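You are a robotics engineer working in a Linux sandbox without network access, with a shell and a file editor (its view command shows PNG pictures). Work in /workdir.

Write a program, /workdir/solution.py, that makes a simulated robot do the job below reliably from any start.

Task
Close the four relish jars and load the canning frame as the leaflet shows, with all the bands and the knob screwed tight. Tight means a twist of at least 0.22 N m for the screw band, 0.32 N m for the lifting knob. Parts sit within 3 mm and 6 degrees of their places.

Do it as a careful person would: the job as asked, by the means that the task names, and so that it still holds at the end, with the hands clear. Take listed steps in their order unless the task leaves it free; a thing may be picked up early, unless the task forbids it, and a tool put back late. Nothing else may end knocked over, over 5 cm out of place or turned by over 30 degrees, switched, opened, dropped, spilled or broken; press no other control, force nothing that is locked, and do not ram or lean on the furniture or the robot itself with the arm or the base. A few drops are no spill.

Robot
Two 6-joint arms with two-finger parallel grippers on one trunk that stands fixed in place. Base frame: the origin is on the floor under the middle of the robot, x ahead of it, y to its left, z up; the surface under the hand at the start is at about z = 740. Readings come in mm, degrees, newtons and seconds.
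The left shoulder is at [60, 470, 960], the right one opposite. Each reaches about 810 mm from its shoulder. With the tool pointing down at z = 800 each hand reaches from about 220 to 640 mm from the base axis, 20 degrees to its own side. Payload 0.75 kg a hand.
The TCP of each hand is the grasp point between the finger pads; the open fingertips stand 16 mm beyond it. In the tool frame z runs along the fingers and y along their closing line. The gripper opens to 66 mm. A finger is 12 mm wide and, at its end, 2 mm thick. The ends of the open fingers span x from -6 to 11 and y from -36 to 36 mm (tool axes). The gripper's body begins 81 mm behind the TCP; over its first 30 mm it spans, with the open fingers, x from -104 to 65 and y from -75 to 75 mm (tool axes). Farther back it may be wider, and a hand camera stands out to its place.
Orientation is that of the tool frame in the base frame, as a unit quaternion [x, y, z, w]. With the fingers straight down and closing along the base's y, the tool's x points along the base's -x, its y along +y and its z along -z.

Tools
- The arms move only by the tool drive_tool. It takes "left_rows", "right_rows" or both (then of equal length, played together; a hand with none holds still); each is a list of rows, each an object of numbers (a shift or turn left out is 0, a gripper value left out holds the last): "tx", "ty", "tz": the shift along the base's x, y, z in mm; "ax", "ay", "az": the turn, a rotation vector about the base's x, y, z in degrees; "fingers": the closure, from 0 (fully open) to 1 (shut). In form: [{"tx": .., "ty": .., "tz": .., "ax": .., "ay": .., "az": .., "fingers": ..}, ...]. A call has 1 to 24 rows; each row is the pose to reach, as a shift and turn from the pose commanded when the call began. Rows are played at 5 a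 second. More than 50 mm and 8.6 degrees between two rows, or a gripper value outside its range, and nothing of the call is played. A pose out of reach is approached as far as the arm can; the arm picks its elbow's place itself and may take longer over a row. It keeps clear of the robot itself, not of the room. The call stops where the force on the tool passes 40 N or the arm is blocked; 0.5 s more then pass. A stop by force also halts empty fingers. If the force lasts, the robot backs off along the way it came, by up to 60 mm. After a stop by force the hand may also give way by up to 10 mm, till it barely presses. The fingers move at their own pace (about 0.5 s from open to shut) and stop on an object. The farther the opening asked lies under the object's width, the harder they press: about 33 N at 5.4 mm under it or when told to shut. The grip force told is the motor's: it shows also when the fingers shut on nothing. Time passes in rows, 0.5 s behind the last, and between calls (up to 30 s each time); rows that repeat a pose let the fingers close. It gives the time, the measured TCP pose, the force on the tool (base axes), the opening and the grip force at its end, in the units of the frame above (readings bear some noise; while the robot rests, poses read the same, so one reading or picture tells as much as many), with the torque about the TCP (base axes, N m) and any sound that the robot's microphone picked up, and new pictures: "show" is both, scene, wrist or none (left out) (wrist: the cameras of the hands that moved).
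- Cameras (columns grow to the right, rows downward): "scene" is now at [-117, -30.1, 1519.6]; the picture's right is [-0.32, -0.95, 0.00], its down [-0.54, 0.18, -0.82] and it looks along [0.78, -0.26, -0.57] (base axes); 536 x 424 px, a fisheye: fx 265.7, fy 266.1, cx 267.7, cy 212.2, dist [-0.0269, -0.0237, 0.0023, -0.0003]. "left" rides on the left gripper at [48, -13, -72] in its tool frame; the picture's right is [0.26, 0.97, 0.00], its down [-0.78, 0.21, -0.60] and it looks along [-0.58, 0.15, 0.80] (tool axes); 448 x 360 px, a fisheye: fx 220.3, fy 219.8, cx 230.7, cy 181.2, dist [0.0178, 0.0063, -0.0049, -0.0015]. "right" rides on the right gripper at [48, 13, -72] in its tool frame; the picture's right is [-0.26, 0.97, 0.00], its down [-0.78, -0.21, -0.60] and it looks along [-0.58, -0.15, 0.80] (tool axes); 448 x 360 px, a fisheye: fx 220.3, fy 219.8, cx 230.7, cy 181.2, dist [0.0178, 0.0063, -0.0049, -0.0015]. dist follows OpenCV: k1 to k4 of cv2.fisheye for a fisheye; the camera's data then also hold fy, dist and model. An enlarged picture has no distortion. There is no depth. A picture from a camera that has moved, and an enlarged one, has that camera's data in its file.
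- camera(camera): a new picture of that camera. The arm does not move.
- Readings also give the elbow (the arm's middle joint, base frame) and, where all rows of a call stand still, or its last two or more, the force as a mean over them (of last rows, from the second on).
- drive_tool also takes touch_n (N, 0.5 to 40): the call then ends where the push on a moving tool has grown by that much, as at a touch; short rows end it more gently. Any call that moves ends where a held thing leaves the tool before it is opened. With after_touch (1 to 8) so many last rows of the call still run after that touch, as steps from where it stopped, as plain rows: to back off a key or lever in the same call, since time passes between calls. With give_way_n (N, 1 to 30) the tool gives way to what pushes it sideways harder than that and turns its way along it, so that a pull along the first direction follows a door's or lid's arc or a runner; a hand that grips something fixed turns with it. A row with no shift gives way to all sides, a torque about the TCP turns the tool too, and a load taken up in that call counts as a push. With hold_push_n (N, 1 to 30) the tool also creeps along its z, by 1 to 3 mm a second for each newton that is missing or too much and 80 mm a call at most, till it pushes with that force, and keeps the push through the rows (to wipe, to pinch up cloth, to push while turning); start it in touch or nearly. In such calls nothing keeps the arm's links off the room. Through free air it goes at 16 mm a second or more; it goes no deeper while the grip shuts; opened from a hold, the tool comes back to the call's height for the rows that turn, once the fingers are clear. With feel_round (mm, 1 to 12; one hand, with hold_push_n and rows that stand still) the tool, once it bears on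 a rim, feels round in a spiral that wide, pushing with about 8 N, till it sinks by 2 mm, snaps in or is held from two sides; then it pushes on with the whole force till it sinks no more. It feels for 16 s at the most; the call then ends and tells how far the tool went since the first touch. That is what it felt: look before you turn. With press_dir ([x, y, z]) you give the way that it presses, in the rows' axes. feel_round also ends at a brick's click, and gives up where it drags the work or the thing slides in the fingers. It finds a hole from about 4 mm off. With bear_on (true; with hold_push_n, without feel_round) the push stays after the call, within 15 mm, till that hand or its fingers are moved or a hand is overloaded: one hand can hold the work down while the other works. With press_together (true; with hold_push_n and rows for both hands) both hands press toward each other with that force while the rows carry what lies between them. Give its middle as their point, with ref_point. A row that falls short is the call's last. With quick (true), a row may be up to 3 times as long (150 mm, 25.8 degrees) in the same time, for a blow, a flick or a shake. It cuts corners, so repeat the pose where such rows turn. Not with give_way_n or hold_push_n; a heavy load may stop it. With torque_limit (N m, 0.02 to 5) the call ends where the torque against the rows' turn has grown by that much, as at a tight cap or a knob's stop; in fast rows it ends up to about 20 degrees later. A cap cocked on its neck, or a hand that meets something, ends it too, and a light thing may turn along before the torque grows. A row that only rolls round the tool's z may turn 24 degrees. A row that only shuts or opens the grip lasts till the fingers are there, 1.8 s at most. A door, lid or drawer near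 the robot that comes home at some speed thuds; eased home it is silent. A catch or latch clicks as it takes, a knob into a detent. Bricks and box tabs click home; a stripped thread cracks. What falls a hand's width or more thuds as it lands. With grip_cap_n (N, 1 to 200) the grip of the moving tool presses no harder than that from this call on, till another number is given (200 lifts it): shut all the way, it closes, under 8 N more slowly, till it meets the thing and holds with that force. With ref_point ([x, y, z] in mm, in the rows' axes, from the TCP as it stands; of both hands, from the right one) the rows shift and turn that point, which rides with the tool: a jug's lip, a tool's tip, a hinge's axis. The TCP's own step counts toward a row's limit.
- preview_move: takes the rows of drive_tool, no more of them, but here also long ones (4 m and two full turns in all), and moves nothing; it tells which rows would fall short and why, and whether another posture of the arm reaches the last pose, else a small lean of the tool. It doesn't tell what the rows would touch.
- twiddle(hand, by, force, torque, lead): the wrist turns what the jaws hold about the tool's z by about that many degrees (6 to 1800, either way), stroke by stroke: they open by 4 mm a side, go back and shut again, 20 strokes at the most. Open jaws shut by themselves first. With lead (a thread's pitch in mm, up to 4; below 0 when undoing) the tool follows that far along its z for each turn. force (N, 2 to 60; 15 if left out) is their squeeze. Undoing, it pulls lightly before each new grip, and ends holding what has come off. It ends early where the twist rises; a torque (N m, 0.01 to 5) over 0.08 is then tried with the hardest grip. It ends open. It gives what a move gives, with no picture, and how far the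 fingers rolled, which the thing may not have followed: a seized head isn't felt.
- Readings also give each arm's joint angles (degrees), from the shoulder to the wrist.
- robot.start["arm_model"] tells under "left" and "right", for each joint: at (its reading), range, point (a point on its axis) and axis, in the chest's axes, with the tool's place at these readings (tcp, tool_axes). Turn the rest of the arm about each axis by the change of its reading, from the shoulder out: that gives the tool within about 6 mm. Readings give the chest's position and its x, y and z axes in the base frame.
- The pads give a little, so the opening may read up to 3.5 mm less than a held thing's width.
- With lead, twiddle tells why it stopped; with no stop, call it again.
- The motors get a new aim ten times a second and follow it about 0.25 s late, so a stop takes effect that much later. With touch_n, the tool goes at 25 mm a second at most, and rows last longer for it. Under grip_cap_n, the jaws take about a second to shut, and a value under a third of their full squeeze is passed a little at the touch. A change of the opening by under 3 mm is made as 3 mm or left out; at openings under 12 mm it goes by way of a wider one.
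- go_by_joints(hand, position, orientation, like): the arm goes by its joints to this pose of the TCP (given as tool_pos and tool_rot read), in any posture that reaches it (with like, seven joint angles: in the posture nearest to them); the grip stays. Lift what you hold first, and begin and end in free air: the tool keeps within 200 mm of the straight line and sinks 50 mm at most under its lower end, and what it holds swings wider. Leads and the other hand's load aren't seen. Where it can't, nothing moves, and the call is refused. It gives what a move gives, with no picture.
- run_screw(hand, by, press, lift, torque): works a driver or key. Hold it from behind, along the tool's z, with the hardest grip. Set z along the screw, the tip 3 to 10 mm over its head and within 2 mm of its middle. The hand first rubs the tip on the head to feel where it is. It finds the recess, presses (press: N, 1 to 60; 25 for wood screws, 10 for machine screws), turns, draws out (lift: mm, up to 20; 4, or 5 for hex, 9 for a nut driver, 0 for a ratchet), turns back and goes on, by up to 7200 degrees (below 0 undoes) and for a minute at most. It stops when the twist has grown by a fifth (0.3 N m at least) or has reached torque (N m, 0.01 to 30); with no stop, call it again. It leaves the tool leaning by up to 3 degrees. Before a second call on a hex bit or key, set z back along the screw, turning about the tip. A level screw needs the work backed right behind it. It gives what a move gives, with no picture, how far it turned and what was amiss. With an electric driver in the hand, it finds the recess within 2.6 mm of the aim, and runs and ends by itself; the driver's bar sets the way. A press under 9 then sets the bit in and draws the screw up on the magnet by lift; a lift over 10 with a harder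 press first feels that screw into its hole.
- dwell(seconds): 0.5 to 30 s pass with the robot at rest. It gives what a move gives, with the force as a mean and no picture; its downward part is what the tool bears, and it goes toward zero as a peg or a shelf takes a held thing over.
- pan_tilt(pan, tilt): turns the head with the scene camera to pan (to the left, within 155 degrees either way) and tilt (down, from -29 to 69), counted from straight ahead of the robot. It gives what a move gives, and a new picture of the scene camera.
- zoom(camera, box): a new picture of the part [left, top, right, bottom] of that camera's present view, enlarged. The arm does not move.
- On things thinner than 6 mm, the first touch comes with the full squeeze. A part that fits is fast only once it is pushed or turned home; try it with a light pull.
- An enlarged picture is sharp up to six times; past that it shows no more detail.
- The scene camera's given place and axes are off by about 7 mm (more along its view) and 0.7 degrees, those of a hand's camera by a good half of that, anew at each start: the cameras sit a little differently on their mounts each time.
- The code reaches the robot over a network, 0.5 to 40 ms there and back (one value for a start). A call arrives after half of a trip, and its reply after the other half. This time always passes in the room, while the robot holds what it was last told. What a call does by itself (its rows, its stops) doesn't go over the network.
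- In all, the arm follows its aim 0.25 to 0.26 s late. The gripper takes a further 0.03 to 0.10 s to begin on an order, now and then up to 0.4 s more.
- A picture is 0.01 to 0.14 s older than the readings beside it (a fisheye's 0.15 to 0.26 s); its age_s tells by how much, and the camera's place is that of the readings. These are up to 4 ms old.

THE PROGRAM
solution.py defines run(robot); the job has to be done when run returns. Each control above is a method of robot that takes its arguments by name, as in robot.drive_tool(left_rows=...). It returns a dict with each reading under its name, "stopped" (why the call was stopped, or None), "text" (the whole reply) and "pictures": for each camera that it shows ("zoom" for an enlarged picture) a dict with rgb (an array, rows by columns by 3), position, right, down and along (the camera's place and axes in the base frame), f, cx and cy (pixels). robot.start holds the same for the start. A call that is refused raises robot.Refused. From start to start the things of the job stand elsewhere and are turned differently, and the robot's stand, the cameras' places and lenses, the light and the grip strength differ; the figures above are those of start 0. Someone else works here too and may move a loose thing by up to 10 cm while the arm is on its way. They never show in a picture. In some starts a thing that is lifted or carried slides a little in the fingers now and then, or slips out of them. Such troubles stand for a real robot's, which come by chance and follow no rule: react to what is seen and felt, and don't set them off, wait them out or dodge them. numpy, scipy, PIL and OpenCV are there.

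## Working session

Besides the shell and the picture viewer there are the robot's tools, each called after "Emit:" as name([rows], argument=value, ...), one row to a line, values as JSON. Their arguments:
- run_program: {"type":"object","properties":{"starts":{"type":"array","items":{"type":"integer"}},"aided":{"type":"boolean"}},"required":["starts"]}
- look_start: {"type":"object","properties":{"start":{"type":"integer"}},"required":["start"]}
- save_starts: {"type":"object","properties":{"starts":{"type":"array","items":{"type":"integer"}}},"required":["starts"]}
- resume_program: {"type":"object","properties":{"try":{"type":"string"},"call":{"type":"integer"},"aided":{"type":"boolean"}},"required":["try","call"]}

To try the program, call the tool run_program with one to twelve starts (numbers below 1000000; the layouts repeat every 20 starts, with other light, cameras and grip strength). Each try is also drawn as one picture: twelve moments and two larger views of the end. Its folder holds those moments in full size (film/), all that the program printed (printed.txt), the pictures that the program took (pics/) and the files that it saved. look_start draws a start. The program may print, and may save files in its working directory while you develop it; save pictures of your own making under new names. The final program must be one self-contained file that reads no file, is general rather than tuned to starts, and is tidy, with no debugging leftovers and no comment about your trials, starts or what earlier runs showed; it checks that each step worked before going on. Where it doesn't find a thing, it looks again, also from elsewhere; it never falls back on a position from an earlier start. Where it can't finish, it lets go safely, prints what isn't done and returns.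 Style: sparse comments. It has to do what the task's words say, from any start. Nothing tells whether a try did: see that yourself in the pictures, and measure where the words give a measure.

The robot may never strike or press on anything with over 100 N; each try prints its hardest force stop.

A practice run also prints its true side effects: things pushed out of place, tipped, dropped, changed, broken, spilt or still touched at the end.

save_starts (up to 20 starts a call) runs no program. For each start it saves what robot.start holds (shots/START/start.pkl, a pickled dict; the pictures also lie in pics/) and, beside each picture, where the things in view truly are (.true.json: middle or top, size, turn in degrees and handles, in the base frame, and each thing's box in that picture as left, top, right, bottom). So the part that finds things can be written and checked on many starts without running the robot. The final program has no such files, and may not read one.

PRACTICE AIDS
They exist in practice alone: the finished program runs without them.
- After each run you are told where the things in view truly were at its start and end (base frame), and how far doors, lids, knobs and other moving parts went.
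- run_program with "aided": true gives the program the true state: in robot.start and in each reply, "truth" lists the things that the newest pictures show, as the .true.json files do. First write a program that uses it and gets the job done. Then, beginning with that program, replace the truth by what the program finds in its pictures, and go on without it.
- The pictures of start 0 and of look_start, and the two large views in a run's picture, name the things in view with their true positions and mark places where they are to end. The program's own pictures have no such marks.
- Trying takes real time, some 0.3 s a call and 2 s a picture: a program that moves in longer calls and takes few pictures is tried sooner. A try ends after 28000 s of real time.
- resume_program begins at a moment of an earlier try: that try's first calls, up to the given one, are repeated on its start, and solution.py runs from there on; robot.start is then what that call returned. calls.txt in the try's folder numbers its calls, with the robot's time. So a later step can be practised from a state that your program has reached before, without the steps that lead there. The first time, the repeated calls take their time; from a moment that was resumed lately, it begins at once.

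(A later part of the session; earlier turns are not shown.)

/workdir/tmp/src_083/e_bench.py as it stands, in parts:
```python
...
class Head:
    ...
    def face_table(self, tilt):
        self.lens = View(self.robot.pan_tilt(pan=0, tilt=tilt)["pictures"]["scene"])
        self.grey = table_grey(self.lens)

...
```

View /workdir/runs/083_start211/film.png

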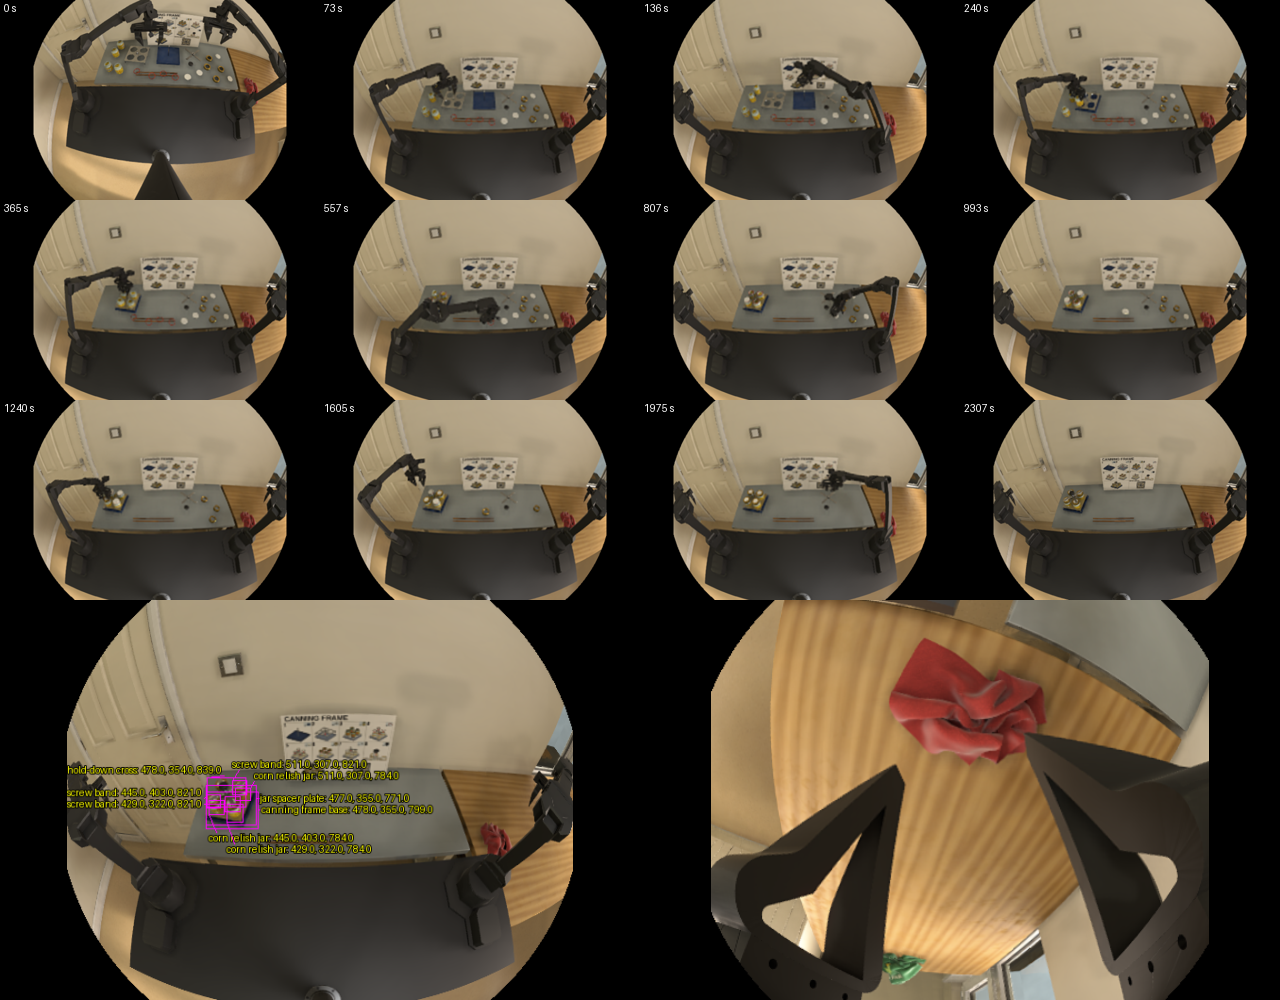

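```bash
cd /workdir && ls runs/083_start200/pics | tail -6; ls runs/083_start200/pics | wc -l; cat > endpics.py <<'EOF'
import glob,sys,cv2,numpy as np
run=sys.argv[1]; ims=[]
for d in sorted(glob.glob(f'runs/{run}_start*')):
    f=sorted(glob.glob(d+'/pics/*.png'),key=lambda f:int(f.split('/')[-1].split('_')[0]))[-int(sys.argv[2]) if len(sys.argv)>2 else -1]
    im=cv2.resize(cv2.imread(f),(360,360)); cv2.putText(im,d[-3:]+' '+f.split('/')[-1],(4,16),0,.5,(0,255,255),1); ims.append(im)
while len(ims)%4: ims.append(ims[0]*0)
cv2.imwrite('tmp/a.png',np.vstack([np.hstack(ims[k:k+4]) for k in range(0,len(ims),4)]))
EOF
python endpics.py 083
```

```text
984_zoom.json
984_zoom.png
985_zoom.json
985_zoom.png
987_zoom.json
987_zoom.png
516
```

View /workdir/tmp/a.png

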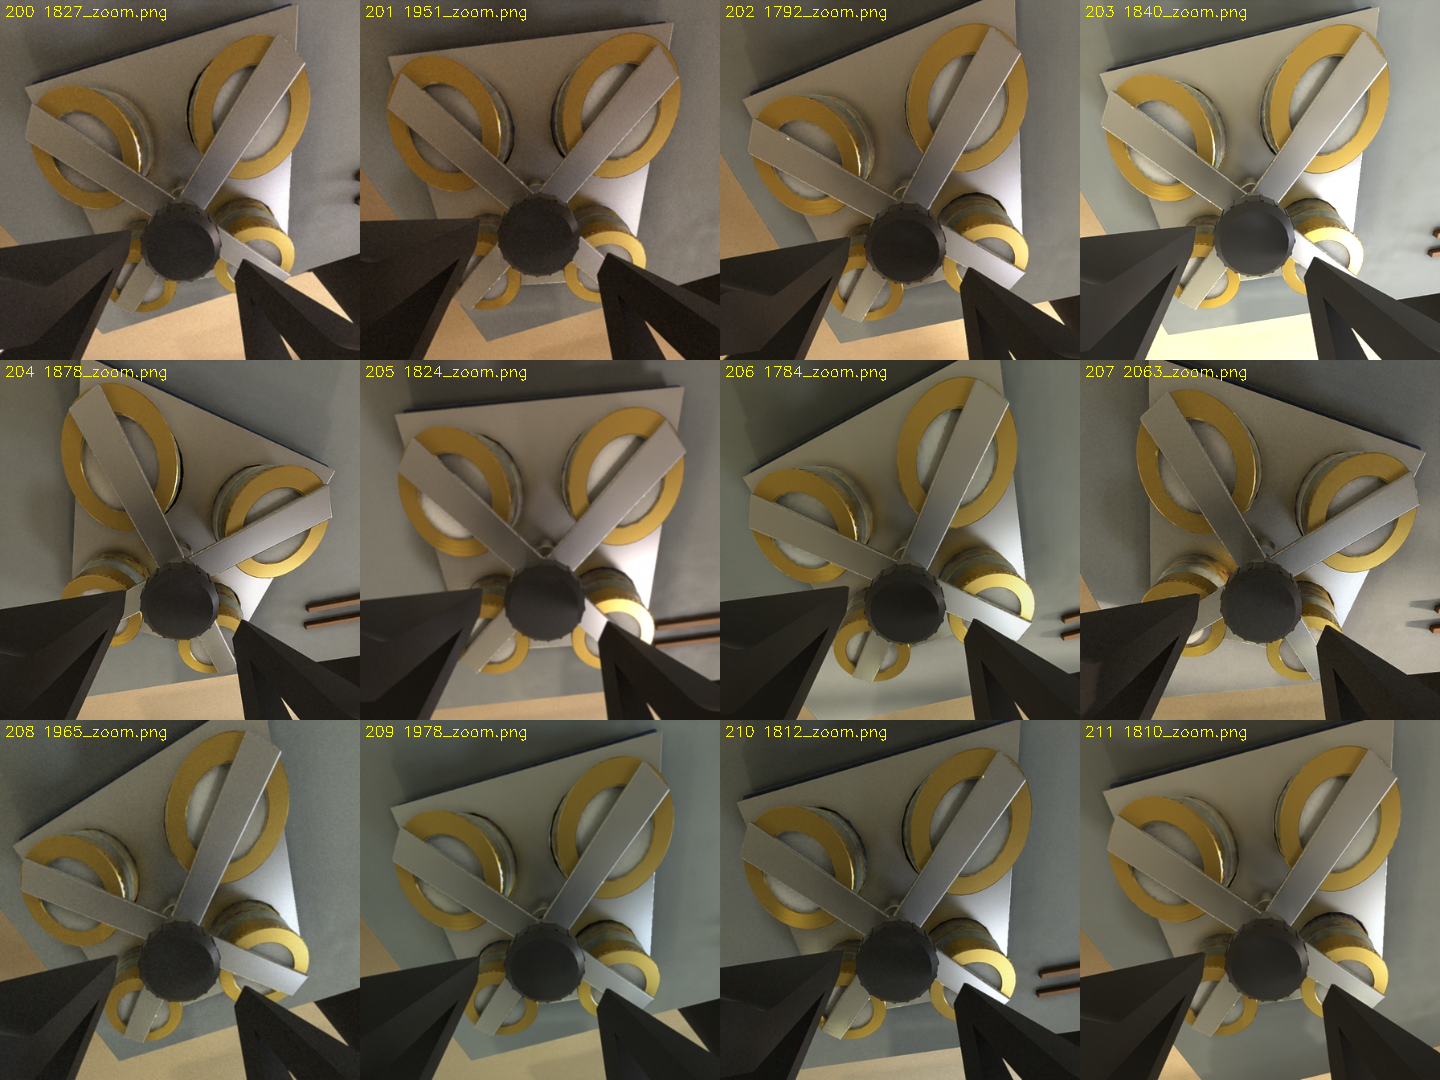

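```bash
cd /workdir && cat runs/083_start211/printed.txt | cut -c1-200 | head; python - <<'EOF'
import re
for s in (201,203,204,207,208,210,211):
    L=[l.split() for l in open(f'runs/083_start{s}/calls.txt')]
    odd=[' '.join(l)[:120] for l in L if len(l)>4]
    names=[l[3] for l in L]
    sv=[(L[k][0],L[k][1]) for k in range(len(L)-3) if names[k:k+4]==['zoom']*4 and names[k-1]!='zoom']
    print(s,'surveys',sv,odd[:8])
EOF
```

```text
Setback: stopped in row 4 (left hand): the held thing left the tool; the commanded pose is now the measured one.
Setback: stopped in row 20 (left hand): the held thing left the tool; the commanded pose is now the measured one.
Setback: stopped in row 22 (left hand): the held thing left the tool; the commanded pose is now the measured one.
Setback: stopped in row 1 (left hand): the held thing left the tool; the commanded pose is now the measured one.
The frame is loaded; bands and knob are tight.
201 surveys [('4', '6.8'), ('45', '110.1'), ('319', '438.3')] []
203 surveys [('4', '7.2'), ('45', '107.9'), ('87', '171.2'), ('423', '522.8')] []
204 surveys [('4', '7.1'), ('45', '108.4'), ('356', '442.2'), ('542', '654.1')] []
207 surveys [('4', '6.9'), ('45', '108.2'), ('274', '367.0'), ('409', '546.8'), ('737', '897.2')] []
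208 surveys [('4', '6.7'), ('45', '108.8'), ('439', '550.5')] []
210 surveys [('4', '6.8'), ('46', '110.5')] []
211 surveys [('4', '7.2'), ('45', '107.5'), ('457', '565.2'), ('505', '623.0'), ('675', '855.7'), ('806', '1028.5')] []
```

```bash
cd /workdir && cat > around.py <<'EOF'
"""around.py RUN start:call:before:after ... -> tmp/a.png, the pictures round the n-th call (by picture order)"""
import glob,sys,cv2,numpy as np
run=sys.argv[1]; rows=[]
for spec in sys.argv[2:]:
    s,c,b,a=map(int,spec.split(':')); d=f'runs/{run}_start{s}'
    L=[l.split() for l in open(d+'/calls.txt')]
    shots=[int(l[0]) for l in L if l[3] in('zoom','camera','pan_tilt')]
    F=[f for f in sorted(glob.glob(d+'/pics/*.png'),key=lambda f:int(f.split('/')[-1].split('_')[0])) if int(f.split('/')[-1].split('_')[0])>0]
    F=F[len(F)-len(shots):]
    k=next(i for i,n in enumerate(shots) if n>=c); ims=[]
    for i in range(k-b,k+a):
        im=cv2.resize(cv2.imread(F[i]),(260,260)); cv2.putText(im,f'{s} call {shots[i]}',(4,16),0,.5,(0,255,255),1); ims.append(im)
    rows.append(ims)
n=max(map(len,rows))
cv2.imwrite('tmp/a.png',np.vstack([np.hstack(r+[r[0]*0]*(n-len(r))) for r in rows]))
EOF
python around.py 083 201:319:4:2 207:409:4:2 203:423:4:2 207:737:4:2
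```

```text
(no output)
```

View /workdir/tmp/a.png

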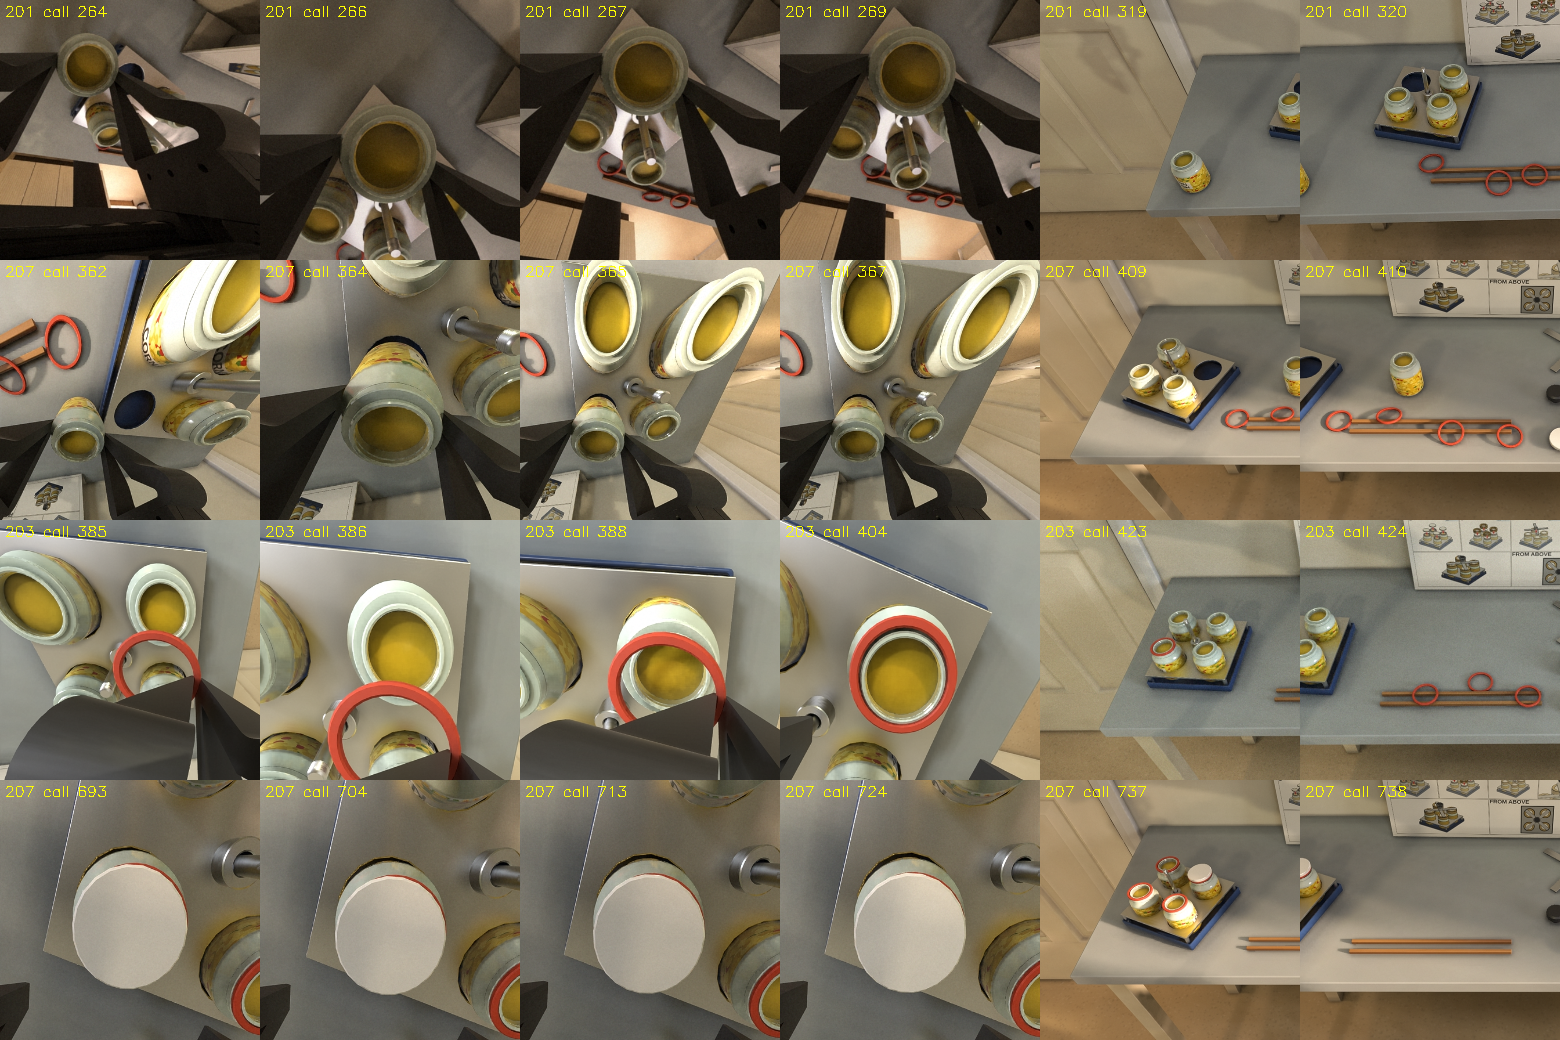

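```bash
cd /workdir; md5sum solution.py
```

```text
d33659e5624923486034bcd04bc4afd9  solution.py
```

Emit:
run_program(starts=[212,213,214,215,216,217,218,219,221,223,227,228], aided=false)

```text
start 212: the program ran to its end; ended at 2291 s after 1889 calls; force stops 0; side effects: none; picture: runs/084_start212/film.png
truly, at the start (base frame, mm): canning frame base middle [492.0, -42.0, 799.0], turned -93.0 degrees; jar spacer plate middle [502.0, 187.0, 765.0], turned -88.0 degrees; corn relish jar middle [562.0, 329.0, 778.0], turned 175.0 degrees; sealing ring middle [361.0, 185.0, 746.0], turned -116.0 degrees; jar lid middle [333.0, -177.0, 746.0], turned 1.0 degrees; corn relish jar middle [454.0, 447.0, 778.0], turned -49.0 degrees; sealing ring middle [320.0, 98.0, 750.0], turned -87.0 degrees; jar lid middle [287.0, -306.0, 746.0], turned -123.0 degrees; corn relish jar middle [312.0, 342.0, 778.0], turned -8.0 degrees; sealing ring middle [325.0, 9.0, 750.0], turned -90.0 degrees; jar lid middle [379.0, -378.0, 746.0], turned -6.0 degrees; corn relish jar middle [453.0, 338.0, 778.0], turned 142.0 degrees; sealing ring middle [332.0, -96.0, 747.0], turned -86.0 degrees; jar lid middle [329.0, -459.0, 746.0], turned -23.0 degrees; hold-down cross middle [530.0, -230.0, 749.0], turned -90.0 degrees; screw band middle [413.0, -201.0, 749.0], turned 75.0 degrees
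truly, at the end (base frame, mm): canning frame base middle [482.0, 327.0, 799.0], turned -134.0 degrees; jar spacer plate middle [482.0, 328.0, 771.0], turned -134.0 degrees; corn relish jar middle [541.0, 330.0, 784.0], turned -55.0 degrees; sealing ring middle [481.0, 386.0, 820.0], turned -17.0 degrees; jar lid middle [482.0, 385.0, 822.0], turned 86.0 degrees; corn relish jar middle [484.0, 270.0, 784.0], turned 91.0 degrees; sealing ring middle [484.0, 270.0, 820.0], turned -175.0 degrees; jar lid middle [484.0, 270.0, 822.0], turned 104.0 degrees; corn relish jar middle [424.0, 327.0, 784.0], turned 113.0 degrees; jar lid middle [424.0, 328.0, 822.0], turned 158.0 degrees; corn relish jar middle [482.0, 386.0, 784.0], turned -173.0 degrees; jar lid middle [542.0, 330.0, 822.0], turned 151.0 degrees; hold-down cross middle [483.0, 327.0, 839.0], turned -133.0 degrees; screw band middle [482.0, 386.0, 821.0], turned 95.0 degrees; screw band middle [484.0, 270.0, 821.0], turned -5.0 degrees; screw band middle [424.0, 327.0, 821.0], turned -70.0 degrees
Setback: the base is not where it was.
The frame is loaded; bands and knob are tight.

start 213: the program ran to its end; ended at 2255 s after 1800 calls; force stops 0; side effects: none; picture: runs/084_start213/film.png
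truly, at the start (base frame, mm): canning frame base middle [563.0, -12.0, 799.0], turned -92.0 degrees; jar spacer plate middle [557.0, 235.0, 765.0], turned -79.0 degrees; corn relish jar middle [588.0, 433.0, 778.0], turned -67.0 degrees; sealing ring middle [416.0, 204.0, 742.0], turned -91.0 degrees; jar lid middle [326.0, -100.0, 746.0], turned -68.0 degrees; corn relish jar middle [679.0, 490.0, 778.0], turned -105.0 degrees; sealing ring middle [375.0, 137.0, 750.0], turned -90.0 degrees; jar lid middle [382.0, -179.0, 746.0], turned -73.0 degrees; corn relish jar middle [367.0, 491.0, 778.0], turned 114.0 degrees; sealing ring middle [375.0, 55.0, 750.0], turned -93.0 degrees; jar lid middle [424.0, -95.0, 746.0], turned -23.0 degrees; corn relish jar middle [363.0, 295.0, 778.0], turned 179.0 degrees; sealing ring middle [352.0, -27.0, 748.0], turned -97.0 degrees; jar lid middle [421.0, -451.0, 746.0], turned -51.0 degrees; hold-down cross middle [580.0, -180.0, 749.0], turned -90.0 degrees; screw band middle [590.0, -350.0, 749.0], turned -80.0 degrees
truly, at the end (base frame, mm): canning frame base middle [504.0, 338.0, 799.0], turned -101.0 degrees; jar spacer plate middle [503.0, 338.0, 771.0], turned -101.0 degrees; corn relish jar middle [456.0, 306.0, 784.0], turned 86.0 degrees; sealing ring middle [537.0, 290.0, 820.0], turned 62.0 degrees; jar lid middle [457.0, 306.0, 822.0], turned 108.0 degrees; corn relish jar middle [552.0, 371.0, 784.0], turned -49.0 degrees; sealing ring middle [456.0, 306.0, 820.0], turned 48.0 degrees; jar lid middle [472.0, 386.0, 822.0], turned 121.0 degrees; corn relish jar middle [472.0, 386.0, 784.0], turned -114.0 degrees; sealing ring middle [472.0, 386.0, 820.0], turned 56.0 degrees; jar lid middle [538.0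, 290.0, 822.0], turned 147.0 degrees; corn relish jar middle [537.0, 290.0, 784.0], turned -27.0 degrees; jar lid middle [553.0, 371.0, 822.0], turned 177.0 degrees; hold-down cross middle [504.0, 338.0, 839.0], turned -10.0 degrees; screw band middle [472.0, 386.0, 821.0], turned 15.0 degrees; screw band middle [537.0, 290.0, 821.0], turned -98.0 degrees
The frame is loaded; bands and knob are tight.

start 214: the program ran to its end; ended at 2355 s after 1842 calls; force stops 0; side effects: none; picture: runs/084_start214/film.png
truly, at the start (base frame, mm): canning frame base middle [468.0, -80.0, 799.0], turned 0.0 degrees; jar spacer plate middle [490.0, 124.0, 765.0], turned -94.0 degrees; corn relish jar middle [597.0, 274.0, 778.0], turned 43.0 degrees; sealing ring middle [330.0, 102.0, 750.0], turned -88.0 degrees; jar lid middle [312.0, -288.0, 746.0], turned -6.0 degrees; corn relish jar middle [341.0, 358.0, 778.0], turned 94.0 degrees; sealing ring middle [325.0, 37.0, 750.0], turned -90.0 degrees; jar lid middle [484.0, -398.0, 746.0], turned -88.0 degrees; corn relish jar middle [310.0, 195.0, 778.0], turned -71.0 degrees; sealing ring middle [306.0, -51.0, 749.0], turned -90.0 degrees; jar lid middle [296.0, -371.0, 746.0], turned -169.0 degrees; corn relish jar middle [585.0, 394.0, 778.0], turned 98.0 degrees; sealing ring middle [301.0, -144.0, 746.0], turned -96.0 degrees; jar lid middle [324.0, -525.0, 746.0], turned 102.0 degrees; hold-down cross middle [530.0, -288.0, 749.0], turned -92.0 degrees; screw band middle [407.0, -222.0, 749.0], turned 75.0 degrees
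truly, at the end (base frame, mm): canning frame base middle [461.0, 326.0, 799.0], turned 4.0 degrees; jar spacer plate middle [461.0, 326.0, 771.0], turned -86.0 degrees; corn relish jar middle [500.0, 371.0, 784.0], turned 22.0 degrees; sealing ring middle [423.0, 284.0, 820.0], turned 141.0 degrees; jar lid middle [423.0, 283.0, 822.0], turned 165.0 degrees; corn relish jar middle [419.0, 364.0, 784.0], turned -152.0 degrees; jar lid middle [505.0, 289.0, 822.0], turned 108.0 degrees; corn relish jar middle [423.0, 283.0, 784.0], turned 33.0 degrees; sealing ring middle [505.0, 289.0, 820.0], turned 61.0 degrees; jar lid middle [419.0, 364.0, 822.0], turned -20.0 degrees; corn relish jar middle [505.0, 289.0, 784.0], turned -108.0 degrees; jar lid middle [500.0, 371.0, 822.0], turned -66.0 degrees; hold-down cross middle [461.0, 327.0, 839.0], turned -87.0 degrees; screw band middle [423.0, 283.0, 821.0], turned 165.0 degrees; screw band middle [419.0, 364.0, 821.0], turned 60.0 degrees; screw band middle [505.0, 289.0, 821.0], turned -35.0 degrees
Setback: stopped in row 4 (left hand): the held thing left the tool; the commanded pose is now the measured one.
Setback: the jar is not where it was.
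Setback: the fingers missed the ring.
Setback: a pose is out of reach.
The frame is loaded; bands and knob are tight.

start 215: the program ran to its end; ended at 2212 s after 1747 calls; force stops 0; side effects: none; picture: runs/084_start215/film.png
truly, at the start (base frame, mm): canning frame base middle [558.0, 29.0, 799.0], turned -3.0 degrees; jar spacer plate middle [612.0, 235.0, 765.0], turned -90.0 degrees; corn relish jar middle [700.0, 446.0, 778.0], turned 152.0 degrees; sealing ring middle [477.0, 267.0, 742.0], turned -108.0 degrees; jar lid middle [412.0, -85.0, 746.0], turned -159.0 degrees; corn relish jar middle [590.0, 387.0, 778.0], turned 171.0 degrees; sealing ring middle [407.0, 137.0, 749.0], turned -86.0 degrees; jar lid middle [431.0, -168.0, 746.0], turned -2.0 degrees; corn relish jar middle [442.0, 459.0, 778.0], turned -57.0 degrees; sealing ring middle [425.0, 59.0, 750.0], turned -90.0 degrees; jar lid middle [398.0, -258.0, 746.0], turned 1.0 degrees; corn relish jar middle [470.0, 351.0, 778.0], turned 117.0 degrees; sealing ring middle [421.0, -10.0, 750.0], turned -92.0 degrees; jar lid middle [473.0, -462.0, 746.0], turned 159.0 degrees; hold-down cross middle [617.0, -159.0, 749.0], turned -86.0 degrees; screw band middle [505.0, -115.0, 749.0], turned 90.0 degrees
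truly, at the end (base frame, mm): canning frame base middle [526.0, 444.0, 799.0], turned 0.0 degrees; jar spacer plate middle [526.0, 444.0, 771.0], turned -90.0 degrees; corn relish jar middle [568.0, 486.0, 784.0], turned -133.0 degrees; sealing ring middle [567.0, 404.0, 820.0], turned 70.0 degrees; jar lid middle [567.0, 404.0, 822.0], turned 34.0 degrees; corn relish jar middle [485.0, 403.0, 784.0], turned -16.0 degrees; sealing ring middle [485.0, 486.0, 820.0], turned 137.0 degrees; jar lid middle [484.0, 486.0, 822.0], turned -149.0 degrees; corn relish jar middle [567.0, 404.0, 784.0], turned -129.0 degrees; sealing ring middle [485.0, 403.0, 820.0], turned -118.0 degrees; jar lid middle [485.0, 403.0, 822.0], turned -104.0 degrees; corn relish jar middle [485.0, 486.0, 784.0], turned -108.0 degrees; sealing ring middle [568.0, 486.0, 820.0], turned 64.0 degrees; jar lid middle [568.0, 486.0, 822.0], turned 92.0 degrees; hold-down cross middle [526.0, 444.0, 839.0], turned 0.0 degrees; screw band middle [567.0, 404.0, 821.0], turned 175.0 degrees
Setback: stopped in row 4 (left hand): the held thing left the tool; the commanded pose is now the measured one.
The frame is loaded; bands and knob are tight.

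start 216: the program ran to its end; ended at 2172 s after 1725 calls; force stops 0; side effects: none; picture: runs/084_start216/film.png
truly, at the start (base frame, mm): canning frame base middle [516.0, -1.0, 799.0], turned 89.0 degrees; jar spacer plate middle [562.0, 185.0, 765.0], turned -90.0 degrees; corn relish jar middle [591.0, 322.0, 778.0], turned -99.0 degrees; sealing ring middle [385.0, 212.0, 746.0], turned -98.0 degrees; jar lid middle [445.0, -133.0, 746.0], turned 161.0 degrees; corn relish jar middle [660.0, 447.0, 778.0], turned -143.0 degrees; sealing ring middle [375.0, 87.0, 750.0], turned -90.0 degrees; jar lid middle [474.0, -507.0, 746.0], turned -73.0 degrees; corn relish jar middle [503.0, 421.0, 778.0], turned 153.0 degrees; sealing ring middle [354.0, 17.0, 748.0], turned -93.0 degrees; jar lid middle [358.0, -341.0, 746.0], turned -102.0 degrees; corn relish jar middle [414.0, 326.0, 778.0], turned -133.0 degrees; sealing ring middle [373.0, -66.0, 750.0], turned -95.0 degrees; jar lid middle [345.0, -261.0, 746.0], turned -175.0 degrees; hold-down cross middle [580.0, -230.0, 749.0], turned -90.0 degrees; screw band middle [353.0, -155.0, 749.0], turned 112.0 degrees
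truly, at the end (base frame, mm): canning frame base middle [515.0, 334.0, 799.0], turned 99.0 degrees; jar spacer plate middle [515.0, 334.0, 771.0], turned -81.0 degrees; corn relish jar middle [481.0, 287.0, 784.0], turned 105.0 degrees; sealing ring middle [563.0, 301.0, 820.0], turned 97.0 degrees; jar lid middle [563.0, 301.0, 822.0], turned -28.0 degrees; corn relish jar middle [549.0, 383.0, 784.0], turned 150.0 degrees; sealing ring middle [468.0, 368.0, 820.0], turned -126.0 degrees; jar lid middle [549.0, 383.0, 822.0], turned 125.0 degrees; corn relish jar middle [563.0, 301.0, 784.0], turned -51.0 degrees; jar lid middle [481.0, 287.0, 822.0], turned 86.0 degrees; corn relish jar middle [468.0, 368.0, 784.0], turned 38.0 degrees; sealing ring middle [549.0, 383.0, 820.0], turned 171.0 degrees; jar lid middle [467.0, 368.0, 822.0], turned -18.0 degrees; hold-down cross middle [516.0, 334.0, 839.0], turned 8.0 degrees; screw band middle [563.0, 301.0, 821.0], turned -173.0 degrees; screw band middle [549.0, 383.0, 821.0], turned -122.0 degrees
Setback: stopped in row 11 (left hand): the held thing left the tool; the commanded pose is now the measured one.
The frame is loaded; bands and knob are tight.

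start 217: the program ran to its end; ended at 944 s after 523 calls; force stops 0; side effects: none; picture: runs/084_start217/film.png
truly, at the start (base frame, mm): canning frame base middle [611.0, -22.0, 799.0], turned -88.0 degrees; jar spacer plate middle [581.0, 173.0, 765.0], turned -6.0 degrees; corn relish jar middle [490.0, 315.0, 778.0], turned -94.0 degrees; sealing ring middle [407.0, 167.0, 749.0], turned -91.0 degrees; jar lid middle [497.0, -221.0, 746.0], turned -85.0 degrees; corn relish jar middle [735.0, 312.0, 778.0], turned 172.0 degrees; sealing ring middle [445.0, 86.0, 748.0], turned -84.0 degrees; jar lid middle [405.0, -146.0, 746.0], turned -128.0 degrees; corn relish jar middle [575.0, 330.0, 778.0], turned -178.0 degrees; sealing ring middle [442.0, 19.0, 749.0], turned -91.0 degrees; jar lid middle [402.0, -317.0, 746.0], turned -62.0 degrees; corn relish jar middle [388.0, 306.0, 778.0], turned 71.0 degrees; sealing ring middle [445.0, -65.0, 748.0], turned -84.0 degrees; jar lid middle [404.0, -490.0, 746.0], turned 94.0 degrees; hold-down cross middle [630.0, -230.0, 749.0], turned -90.0 degrees; screw band middle [713.0, -397.0, 749.0], turned 31.0 degrees
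truly, at the end (base frame, mm): canning frame base middle [516.0, 317.0, 799.0], turned -79.0 degrees; jar spacer plate middle [516.0, 317.0, 771.0], turned -79.0 degrees; corn relish jar middle [469.0, 349.0, 784.0], turned -88.0 degrees; sealing ring middle [407.0, 167.0, 749.0], turned -91.0 degrees; jar lid middle [497.0, -221.0, 746.0], turned -85.0 degrees; corn relish jar middle [622.0, 34.0, 768.0], turned 1.0 degrees; sealing ring middle [445.0, 86.0, 748.0], turned -84.0 degrees; jar lid middle [405.0, -146.0, 746.0], turned -128.0 degrees; corn relish jar middle [482.0, 270.0, 784.0], turned -144.0 degrees; sealing ring middle [442.0, 19.0, 749.0], turned -91.0 degrees; jar lid middle [402.0, -317.0, 746.0], turned -62.0 degrees; corn relish jar middle [566.0, 284.0, 784.0], turned 75.0 degrees; sealing ring middle [445.0, -65.0, 748.0], turned -84.0 degrees; jar lid middle [404.0, -490.0, 746.0], turned 94.0 degrees; hold-down cross middle [630.0, -230.0, 749.0], turned -90.0 degrees; screw band middle [713.0, -397.0, 749.0], turned 31.0 degrees
Setback: stopped in row 8 (left hand): the held thing left the tool; the commanded pose is now the measured one.
Setback: the jar is out of reach.
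Setback: the jar is out of reach.
Setback: the jar is out of reach.
Setback: the jar is out of reach.
Setback: the jar is out of reach.
Setback: the jar is out of reach.
Setback: the jar is out of reach.
Setback: the jar is out of reach.
Setback: the jar is out of reach.
Setback: the jar is out of reach.
Setback: the jar is out of reach.
Setback: the jar is out of reach.
Setback: the jar is out of reach.
Setback: the jar is out of reach.
Stopped: the jar is out of reach.
Not in place or not tight: 1 x jar, 4 x ring, 4 x lid, 4 x band, 1 x cross, 1 x knob.

start 218: the program ran to its end; ended at 2363 s after 1827 calls; force stops 0; side effects: none; picture: runs/084_start218/film.png
truly, at the start (base frame, mm): canning frame base middle [567.0, -32.0, 799.0], turned -87.0 degrees; jar spacer plate middle [580.0, 192.0, 765.0], turned 115.0 degrees; corn relish jar middle [743.0, 244.0, 778.0], turned -1.0 degrees; sealing ring middle [425.0, 165.0, 750.0], turned -90.0 degrees; jar lid middle [406.0, -282.0, 746.0], turned -119.0 degrees; corn relish jar middle [559.0, 394.0, 778.0], turned -73.0 degrees; sealing ring middle [404.0, 92.0, 748.0], turned -95.0 degrees; jar lid middle [400.0, -189.0, 746.0], turned -60.0 degrees; corn relish jar middle [703.0, 435.0, 778.0], turned -170.0 degrees; sealing ring middle [425.0, 9.0, 750.0], turned -90.0 degrees; jar lid middle [529.0, -365.0, 746.0], turned -109.0 degrees; corn relish jar middle [452.0, 395.0, 778.0], turned -117.0 degrees; sealing ring middle [409.0, -95.0, 746.0], turned -80.0 degrees; jar lid middle [549.0, -516.0, 746.0], turned 84.0 degrees; hold-down cross middle [629.0, -225.0, 749.0], turned -92.0 degrees; screw band middle [501.0, -165.0, 749.0], turned 87.0 degrees
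truly, at the end (base frame, mm): canning frame base middle [507.0, 313.0, 799.0], turned -90.0 degrees; jar spacer plate middle [506.0, 313.0, 771.0], turned 90.0 degrees; corn relish jar middle [549.0, 354.0, 784.0], turned -105.0 degrees; sealing ring middle [466.0, 273.0, 820.0], turned 59.0 degrees; jar lid middle [466.0, 355.0, 822.0], turned 16.0 degrees; corn relish jar middle [466.0, 355.0, 784.0], turned 93.0 degrees; sealing ring middle [466.0, 355.0, 820.0], turned 25.0 degrees; jar lid middle [466.0, 273.0, 822.0], turned 89.0 degrees; corn relish jar middle [547.0, 272.0, 784.0], turned -61.0 degrees; sealing ring middle [547.0, 273.0, 820.0], turned 27.0 degrees; jar lid middle [548.0, 273.0, 822.0], turned 80.0 degrees; corn relish jar middle [466.0, 273.0, 784.0], turned 73.0 degrees; sealing ring middle [549.0, 354.0, 820.0], turned 93.0 degrees; jar lid middle [549.0, 355.0, 822.0], turned -66.0 degrees; hold-down cross middle [507.0, 313.0, 839.0], turned -91.0 degrees; screw band middle [466.0, 273.0, 821.0], turned -176.0 degrees
Setback: stopped in row 4 (left hand): the held thing left the tool; the commanded pose is now the measured one.
The frame is loaded; bands and knob are tight.

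start 219: the program ran to its end; ended at 2150 s after 1748 calls; force stops 0; side effects: none; picture: runs/084_start219/film.png
truly, at the start (base frame, mm): canning frame base middle [510.0, 23.0, 799.0], turned -94.0 degrees; jar spacer plate middle [549.0, 231.0, 765.0], turned -96.0 degrees; corn relish jar middle [508.0, 490.0, 778.0], turned -171.0 degrees; sealing ring middle [349.0, 259.0, 746.0], turned -76.0 degrees; jar lid middle [375.0, -102.0, 746.0], turned 2.0 degrees; corn relish jar middle [620.0, 440.0, 778.0], turned -118.0 degrees; sealing ring middle [379.0, 160.0, 750.0], turned -94.0 degrees; jar lid middle [373.0, -205.0, 746.0], turned -78.0 degrees; corn relish jar middle [525.0, 379.0, 778.0], turned 31.0 degrees; sealing ring middle [372.0, 65.0, 750.0], turned -87.0 degrees; jar lid middle [446.0, -203.0, 746.0], turned -90.0 degrees; corn relish jar middle [432.0, 377.0, 778.0], turned -97.0 degrees; sealing ring middle [375.0, -2.0, 750.0], turned -85.0 degrees; jar lid middle [362.0, -412.0, 746.0], turned -67.0 degrees; hold-down cross middle [567.0, -171.0, 749.0], turned -88.0 degrees; screw band middle [447.0, -122.0, 749.0], turned 83.0 degrees
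truly, at the end (base frame, mm): canning frame base middle [509.0, 327.0, 799.0], turned -98.0 degrees; jar spacer plate middle [509.0, 327.0, 771.0], turned -98.0 degrees; corn relish jar middle [545.0, 281.0, 784.0], turned -64.0 degrees; sealing ring middle [475.0, 374.0, 820.0], turned 95.0 degrees; jar lid middle [475.0, 374.0, 822.0], turned -148.0 degrees; corn relish jar middle [556.0, 363.0, 784.0], turned 64.0 degrees; sealing ring middle [546.0, 280.0, 820.0], turned 103.0 degrees; jar lid middle [464.0, 293.0, 822.0], turned 105.0 degrees; corn relish jar middle [464.0, 292.0, 784.0], turned -160.0 degrees; sealing ring middle [464.0, 292.0, 820.0], turned 61.0 degrees; jar lid middle [546.0, 281.0, 822.0], turned 59.0 degrees; corn relish jar middle [475.0, 374.0, 784.0], turned 42.0 degrees; jar lid middle [556.0, 363.0, 822.0], turned 110.0 degrees; hold-down cross middle [509.0, 327.0, 839.0], turned -8.0 degrees; screw band middle [475.0, 374.0, 821.0], turned 136.0 degrees; screw band middle [545.0, 281.0, 821.0], turned 65.0 degrees
Setback: stopped in row 4 (left hand): the held thing left the tool; the commanded pose is now the measured one.
The frame is loaded; bands and knob are tight.

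start 221: the program ran to its end; ended at 2377 s after 1879 calls; force stops 0; side effects: none; picture: runs/084_start221/film.png
truly, at the start (base frame, mm): canning frame base middle [569.0, -65.0, 799.0], turned 173.0 degrees; jar spacer plate middle [605.0, 143.0, 765.0], turned -91.0 degrees; corn relish jar middle [685.0, 301.0, 778.0], turned 83.0 degrees; sealing ring middle [452.0, 145.0, 746.0], turned -110.0 degrees; jar lid middle [406.0, -210.0, 746.0], turned 161.0 degrees; corn relish jar middle [556.0, 288.0, 778.0], turned 78.0 degrees; sealing ring middle [404.0, 22.0, 748.0], turned -88.0 degrees; jar lid middle [603.0, -497.0, 746.0], turned 77.0 degrees; corn relish jar middle [557.0, 378.0, 778.0], turned 162.0 degrees; sealing ring middle [419.0, -42.0, 750.0], turned -90.0 degrees; jar lid middle [404.0, -369.0, 746.0], turned -84.0 degrees; corn relish jar middle [461.0, 252.0, 778.0], turned 85.0 degrees; sealing ring middle [426.0, -136.0, 747.0], turned -87.0 degrees; jar lid middle [474.0, -460.0, 746.0], turned -26.0 degrees; hold-down cross middle [628.0, -251.0, 749.0], turned -96.0 degrees; screw band middle [508.0, -225.0, 749.0], turned 78.0 degrees
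truly, at the end (base frame, mm): canning frame base middle [495.0, 323.0, 799.0], turned -179.0 degrees; jar spacer plate middle [495.0, 324.0, 771.0], turned -89.0 degrees; corn relish jar middle [535.0, 365.0, 784.0], turned -128.0 degrees; sealing ring middle [453.0, 364.0, 820.0], turned 33.0 degrees; jar lid middle [452.0, 364.0, 822.0], turned -21.0 degrees; corn relish jar middle [455.0, 281.0, 784.0], turned -103.0 degrees; sealing ring middle [535.0, 365.0, 820.0], turned -26.0 degrees; jar lid middle [538.0, 284.0, 822.0], turned -64.0 degrees; corn relish jar middle [537.0, 284.0, 784.0], turned 58.0 degrees; sealing ring middle [455.0, 282.0, 820.0], turned 61.0 degrees; jar lid middle [535.0, 365.0, 822.0], turned 139.0 degrees; corn relish jar middle [453.0, 364.0, 784.0], turned -103.0 degrees; sealing ring middle [537.0, 284.0, 820.0], turned -92.0 degrees; jar lid middle [455.0, 281.0, 822.0], turned -149.0 degrees; hold-down cross middle [496.0, 323.0, 839.0], turned -89.0 degrees; screw band middle [453.0, 364.0, 821.0], turned 164.0 degrees
Setback: the jar is not where it was.
The frame is loaded; bands and knob are tight.

start 223: the program ran to its end; ended at 2306 s after 1835 calls; force stops 0; side effects: none; picture: runs/084_start223/film.png
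truly, at the start (base frame, mm): canning frame base middle [614.0, 28.0, 799.0], turned -91.0 degrees; jar spacer plate middle [606.0, 242.0, 765.0], turned -96.0 degrees; corn relish jar middle [742.0, 272.0, 778.0], turned 84.0 degrees; sealing ring middle [422.0, 270.0, 742.0], turned -91.0 degrees; jar lid middle [412.0, -107.0, 746.0], turned -50.0 degrees; corn relish jar middle [523.0, 503.0, 778.0], turned 55.0 degrees; sealing ring middle [430.0, 163.0, 750.0], turned -91.0 degrees; jar lid middle [410.0, -211.0, 746.0], turned -44.0 degrees; corn relish jar middle [631.0, 430.0, 778.0], turned 70.0 degrees; sealing ring middle [463.0, 65.0, 742.0], turned -94.0 degrees; jar lid middle [425.0, -310.0, 746.0], turned 160.0 degrees; corn relish jar middle [428.0, 436.0, 778.0], turned -165.0 degrees; sealing ring middle [425.0, -22.0, 750.0], turned -86.0 degrees; jar lid middle [629.0, -325.0, 746.0], turned 93.0 degrees; hold-down cross middle [621.0, -144.0, 749.0], turned -89.0 degrees; screw band middle [497.0, -114.0, 749.0], turned 76.0 degrees
truly, at the end (base frame, mm): canning frame base middle [529.0, 441.0, 799.0], turned -80.0 degrees; jar spacer plate middle [529.0, 441.0, 771.0], turned -169.0 degrees; corn relish jar middle [562.0, 490.0, 784.0], turned -162.0 degrees; sealing ring middle [480.0, 475.0, 820.0], turned 62.0 degrees; jar lid middle [481.0, 474.0, 822.0], turned 132.0 degrees; corn relish jar middle [496.0, 393.0, 784.0], turned -120.0 degrees; sealing ring middle [578.0, 409.0, 820.0], turned 144.0 degrees; jar lid middle [577.0, 408.0, 822.0], turned 172.0 degrees; corn relish jar middle [578.0, 408.0, 784.0], turned 111.0 degrees; sealing ring middle [496.0, 393.0, 820.0], turned 51.0 degrees; jar lid middle [496.0, 393.0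, 822.0], turned 26.0 degrees; corn relish jar middle [481.0, 474.0, 784.0], turned -25.0 degrees; sealing ring middle [561.0, 490.0, 820.0], turned 51.0 degrees; jar lid middle [561.0, 490.0, 822.0], turned -64.0 degrees; hold-down cross middle [530.0, 441.0, 839.0], turned 11.0 degrees; screw band middle [481.0, 474.0, 821.0], turned 133.0 degrees
Setback: the plate can't be placed as it is held.
The frame is loaded; bands and knob are tight.

start 227: the program ran to its end; ended at 2338 s after 1871 calls; force stops 0; side effects: none; picture: runs/084_start227/film.png
truly, at the start (base frame, mm): canning frame base middle [582.0, 68.0, 799.0], turned -109.0 degrees; jar spacer plate middle [612.0, 299.0, 765.0], turned -87.0 degrees; corn relish jar middle [737.0, 431.0, 778.0], turned -175.0 degrees; sealing ring middle [439.0, 318.0, 742.0], turned -87.0 degrees; jar lid middle [395.0, -87.0, 746.0], turned 64.0 degrees; corn relish jar middle [437.0, 517.0, 778.0], turned 26.0 degrees; sealing ring middle [447.0, 227.0, 748.0], turned -88.0 degrees; jar lid middle [492.0, -294.0, 746.0], turned 84.0 degrees; corn relish jar middle [442.0, 405.0, 778.0], turned 39.0 degrees; sealing ring middle [408.0, 110.0, 749.0], turned -87.0 degrees; jar lid middle [420.0, -264.0, 746.0], turned -74.0 degrees; corn relish jar middle [679.0, 532.0, 778.0], turned -92.0 degrees; sealing ring middle [403.0, 6.0, 746.0], turned -95.0 degrees; jar lid middle [443.0, -389.0, 746.0], turned -91.0 degrees; hold-down cross middle [628.0, -132.0, 749.0], turned -85.0 degrees; screw band middle [723.0, -309.0, 749.0], turned 158.0 degrees
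truly, at the end (base frame, mm): canning frame base middle [529.0, 451.0, 799.0], turned -114.0 degrees; jar spacer plate middle [529.0, 451.0, 771.0], turned -114.0 degrees; corn relish jar middle [552.0, 398.0, 784.0], turned 118.0 degrees; sealing ring middle [508.0, 506.0, 820.0], turned 87.0 degrees; jar lid middle [508.0, 505.0, 822.0], turned -69.0 degrees; corn relish jar middle [508.0, 505.0, 784.0], turned 154.0 degrees; sealing ring middle [583.0, 473.0, 820.0], turned 12.0 degrees; jar lid middle [475.0, 430.0, 822.0], turned -115.0 degrees; corn relish jar middle [475.0, 429.0, 784.0], turned 161.0 degrees; sealing ring middle [475.0, 429.0, 820.0], turned 89.0 degrees; jar lid middle [583.0, 473.0, 822.0], turned 98.0 degrees; corn relish jar middle [583.0, 473.0, 784.0], turned 36.0 degrees; sealing ring middle [552.0, 398.0, 820.0], turned 1.0 degrees; jar lid middle [552.0, 398.0, 822.0], turned 100.0 degrees; hold-down cross middle [530.0, 451.0, 839.0], turned -23.0 degrees; screw band middle [475.0, 429.0, 821.0], turned -121.0 degrees
Setback: the lid is not where it was.
The frame is loaded; bands and knob are tight.

start 228: the program ran to its end; ended at 2453 s after 1916 calls; force stops 0; side effects: none; picture: runs/084_start228/film.png
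truly, at the start (base frame, mm): canning frame base middle [591.0, -68.0, 799.0], turned -86.0 degrees; jar spacer plate middle [576.0, 154.0, 765.0], turned -79.0 degrees; corn relish jar middle [487.0, 307.0, 778.0], turned 37.0 degrees; sealing ring middle [424.0, 157.0, 747.0], turned -89.0 degrees; jar lid middle [430.0, -292.0, 746.0], turned -80.0 degrees; corn relish jar middle [636.0, 338.0, 778.0], turned -53.0 degrees; sealing ring middle [427.0, 46.0, 750.0], turned -94.0 degrees; jar lid middle [485.0, -410.0, 746.0], turned 166.0 degrees; corn relish jar middle [733.0, 304.0, 778.0], turned 26.0 degrees; sealing ring middle [425.0, -41.0, 750.0], turned -90.0 degrees; jar lid middle [393.0, -395.0, 746.0], turned 54.0 degrees; corn relish jar middle [400.0, 301.0, 778.0], turned -172.0 degrees; sealing ring middle [405.0, -137.0, 746.0], turned -91.0 degrees; jar lid middle [619.0, -577.0, 746.0], turned -69.0 degrees; hold-down cross middle [624.0, -258.0, 749.0], turned -83.0 degrees; screw band middle [503.0, -221.0, 749.0], turned 94.0 degrees
truly, at the end (base frame, mm): canning frame base middle [506.0, 318.0, 799.0], turned -87.0 degrees; jar spacer plate middle [505.0, 319.0, 771.0], turned -177.0 degrees; corn relish jar middle [462.0, 358.0, 784.0], turned -176.0 degrees; sealing ring middle [548.0, 280.0, 820.0], turned 118.0 degrees; jar lid middle [548.0, 281.0, 822.0], turned 165.0 degrees; corn relish jar middle [548.0, 280.0, 784.0], turned 32.0 degrees; sealing ring middle [466.0, 276.0, 820.0], turned 68.0 degrees; jar lid middle [462.0, 358.0, 822.0], turned 15.0 degrees; corn relish jar middle [544.0, 361.0, 784.0], turned -83.0 degrees; sealing ring middle [462.0, 358.0, 820.0], turned 145.0 degrees; jar lid middle [466.0, 276.0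, 822.0], turned -52.0 degrees; corn relish jar middle [466.0, 275.0, 784.0], turned 31.0 degrees; sealing ring middle [543.0, 361.0, 820.0], turned 105.0 degrees; jar lid middle [544.0, 361.0, 822.0], turned 147.0 degrees; hold-down cross middle [506.0, 319.0, 839.0], turned 2.0 degrees; screw band middle [548.0, 280.0, 821.0], turned -177.0 degrees
Setback: stopped in row 6 (left hand): the held thing left the tool; the commanded pose is now the measured one.
The frame is loaded; bands and knob are tight.
```

```bash
cd /workdir && md5sum solution.py; python - <<'EOF'
L=[l.split() for l in open('runs/084_start217/calls.txt')]
names=[l[3] for l in L]
print([(L[k][0],L[k][1]) for k in range(len(L)-3) if names[k:k+4]==['zoom']*4 and names[k-1]!='zoom'])
EOF
```

```text
d33659e5624923486034bcd04bc4afd9  solution.py
[('4', '6.7'), ('45', '107.5'), ('315', '414.4'), ('328', '448.2'), ('342', '508.8'), ('356', '540.1'), ('370', '572.4'), ('384', '603.8'), ('398', '637.6'), ('412', '671.3'), ('426', '703.8'), ('440', '738.0'), ('454', '772.3'), ('468', '806.9'), ('482', '840.6'), ('496', '875.1'), ('510', '909.8')]
```

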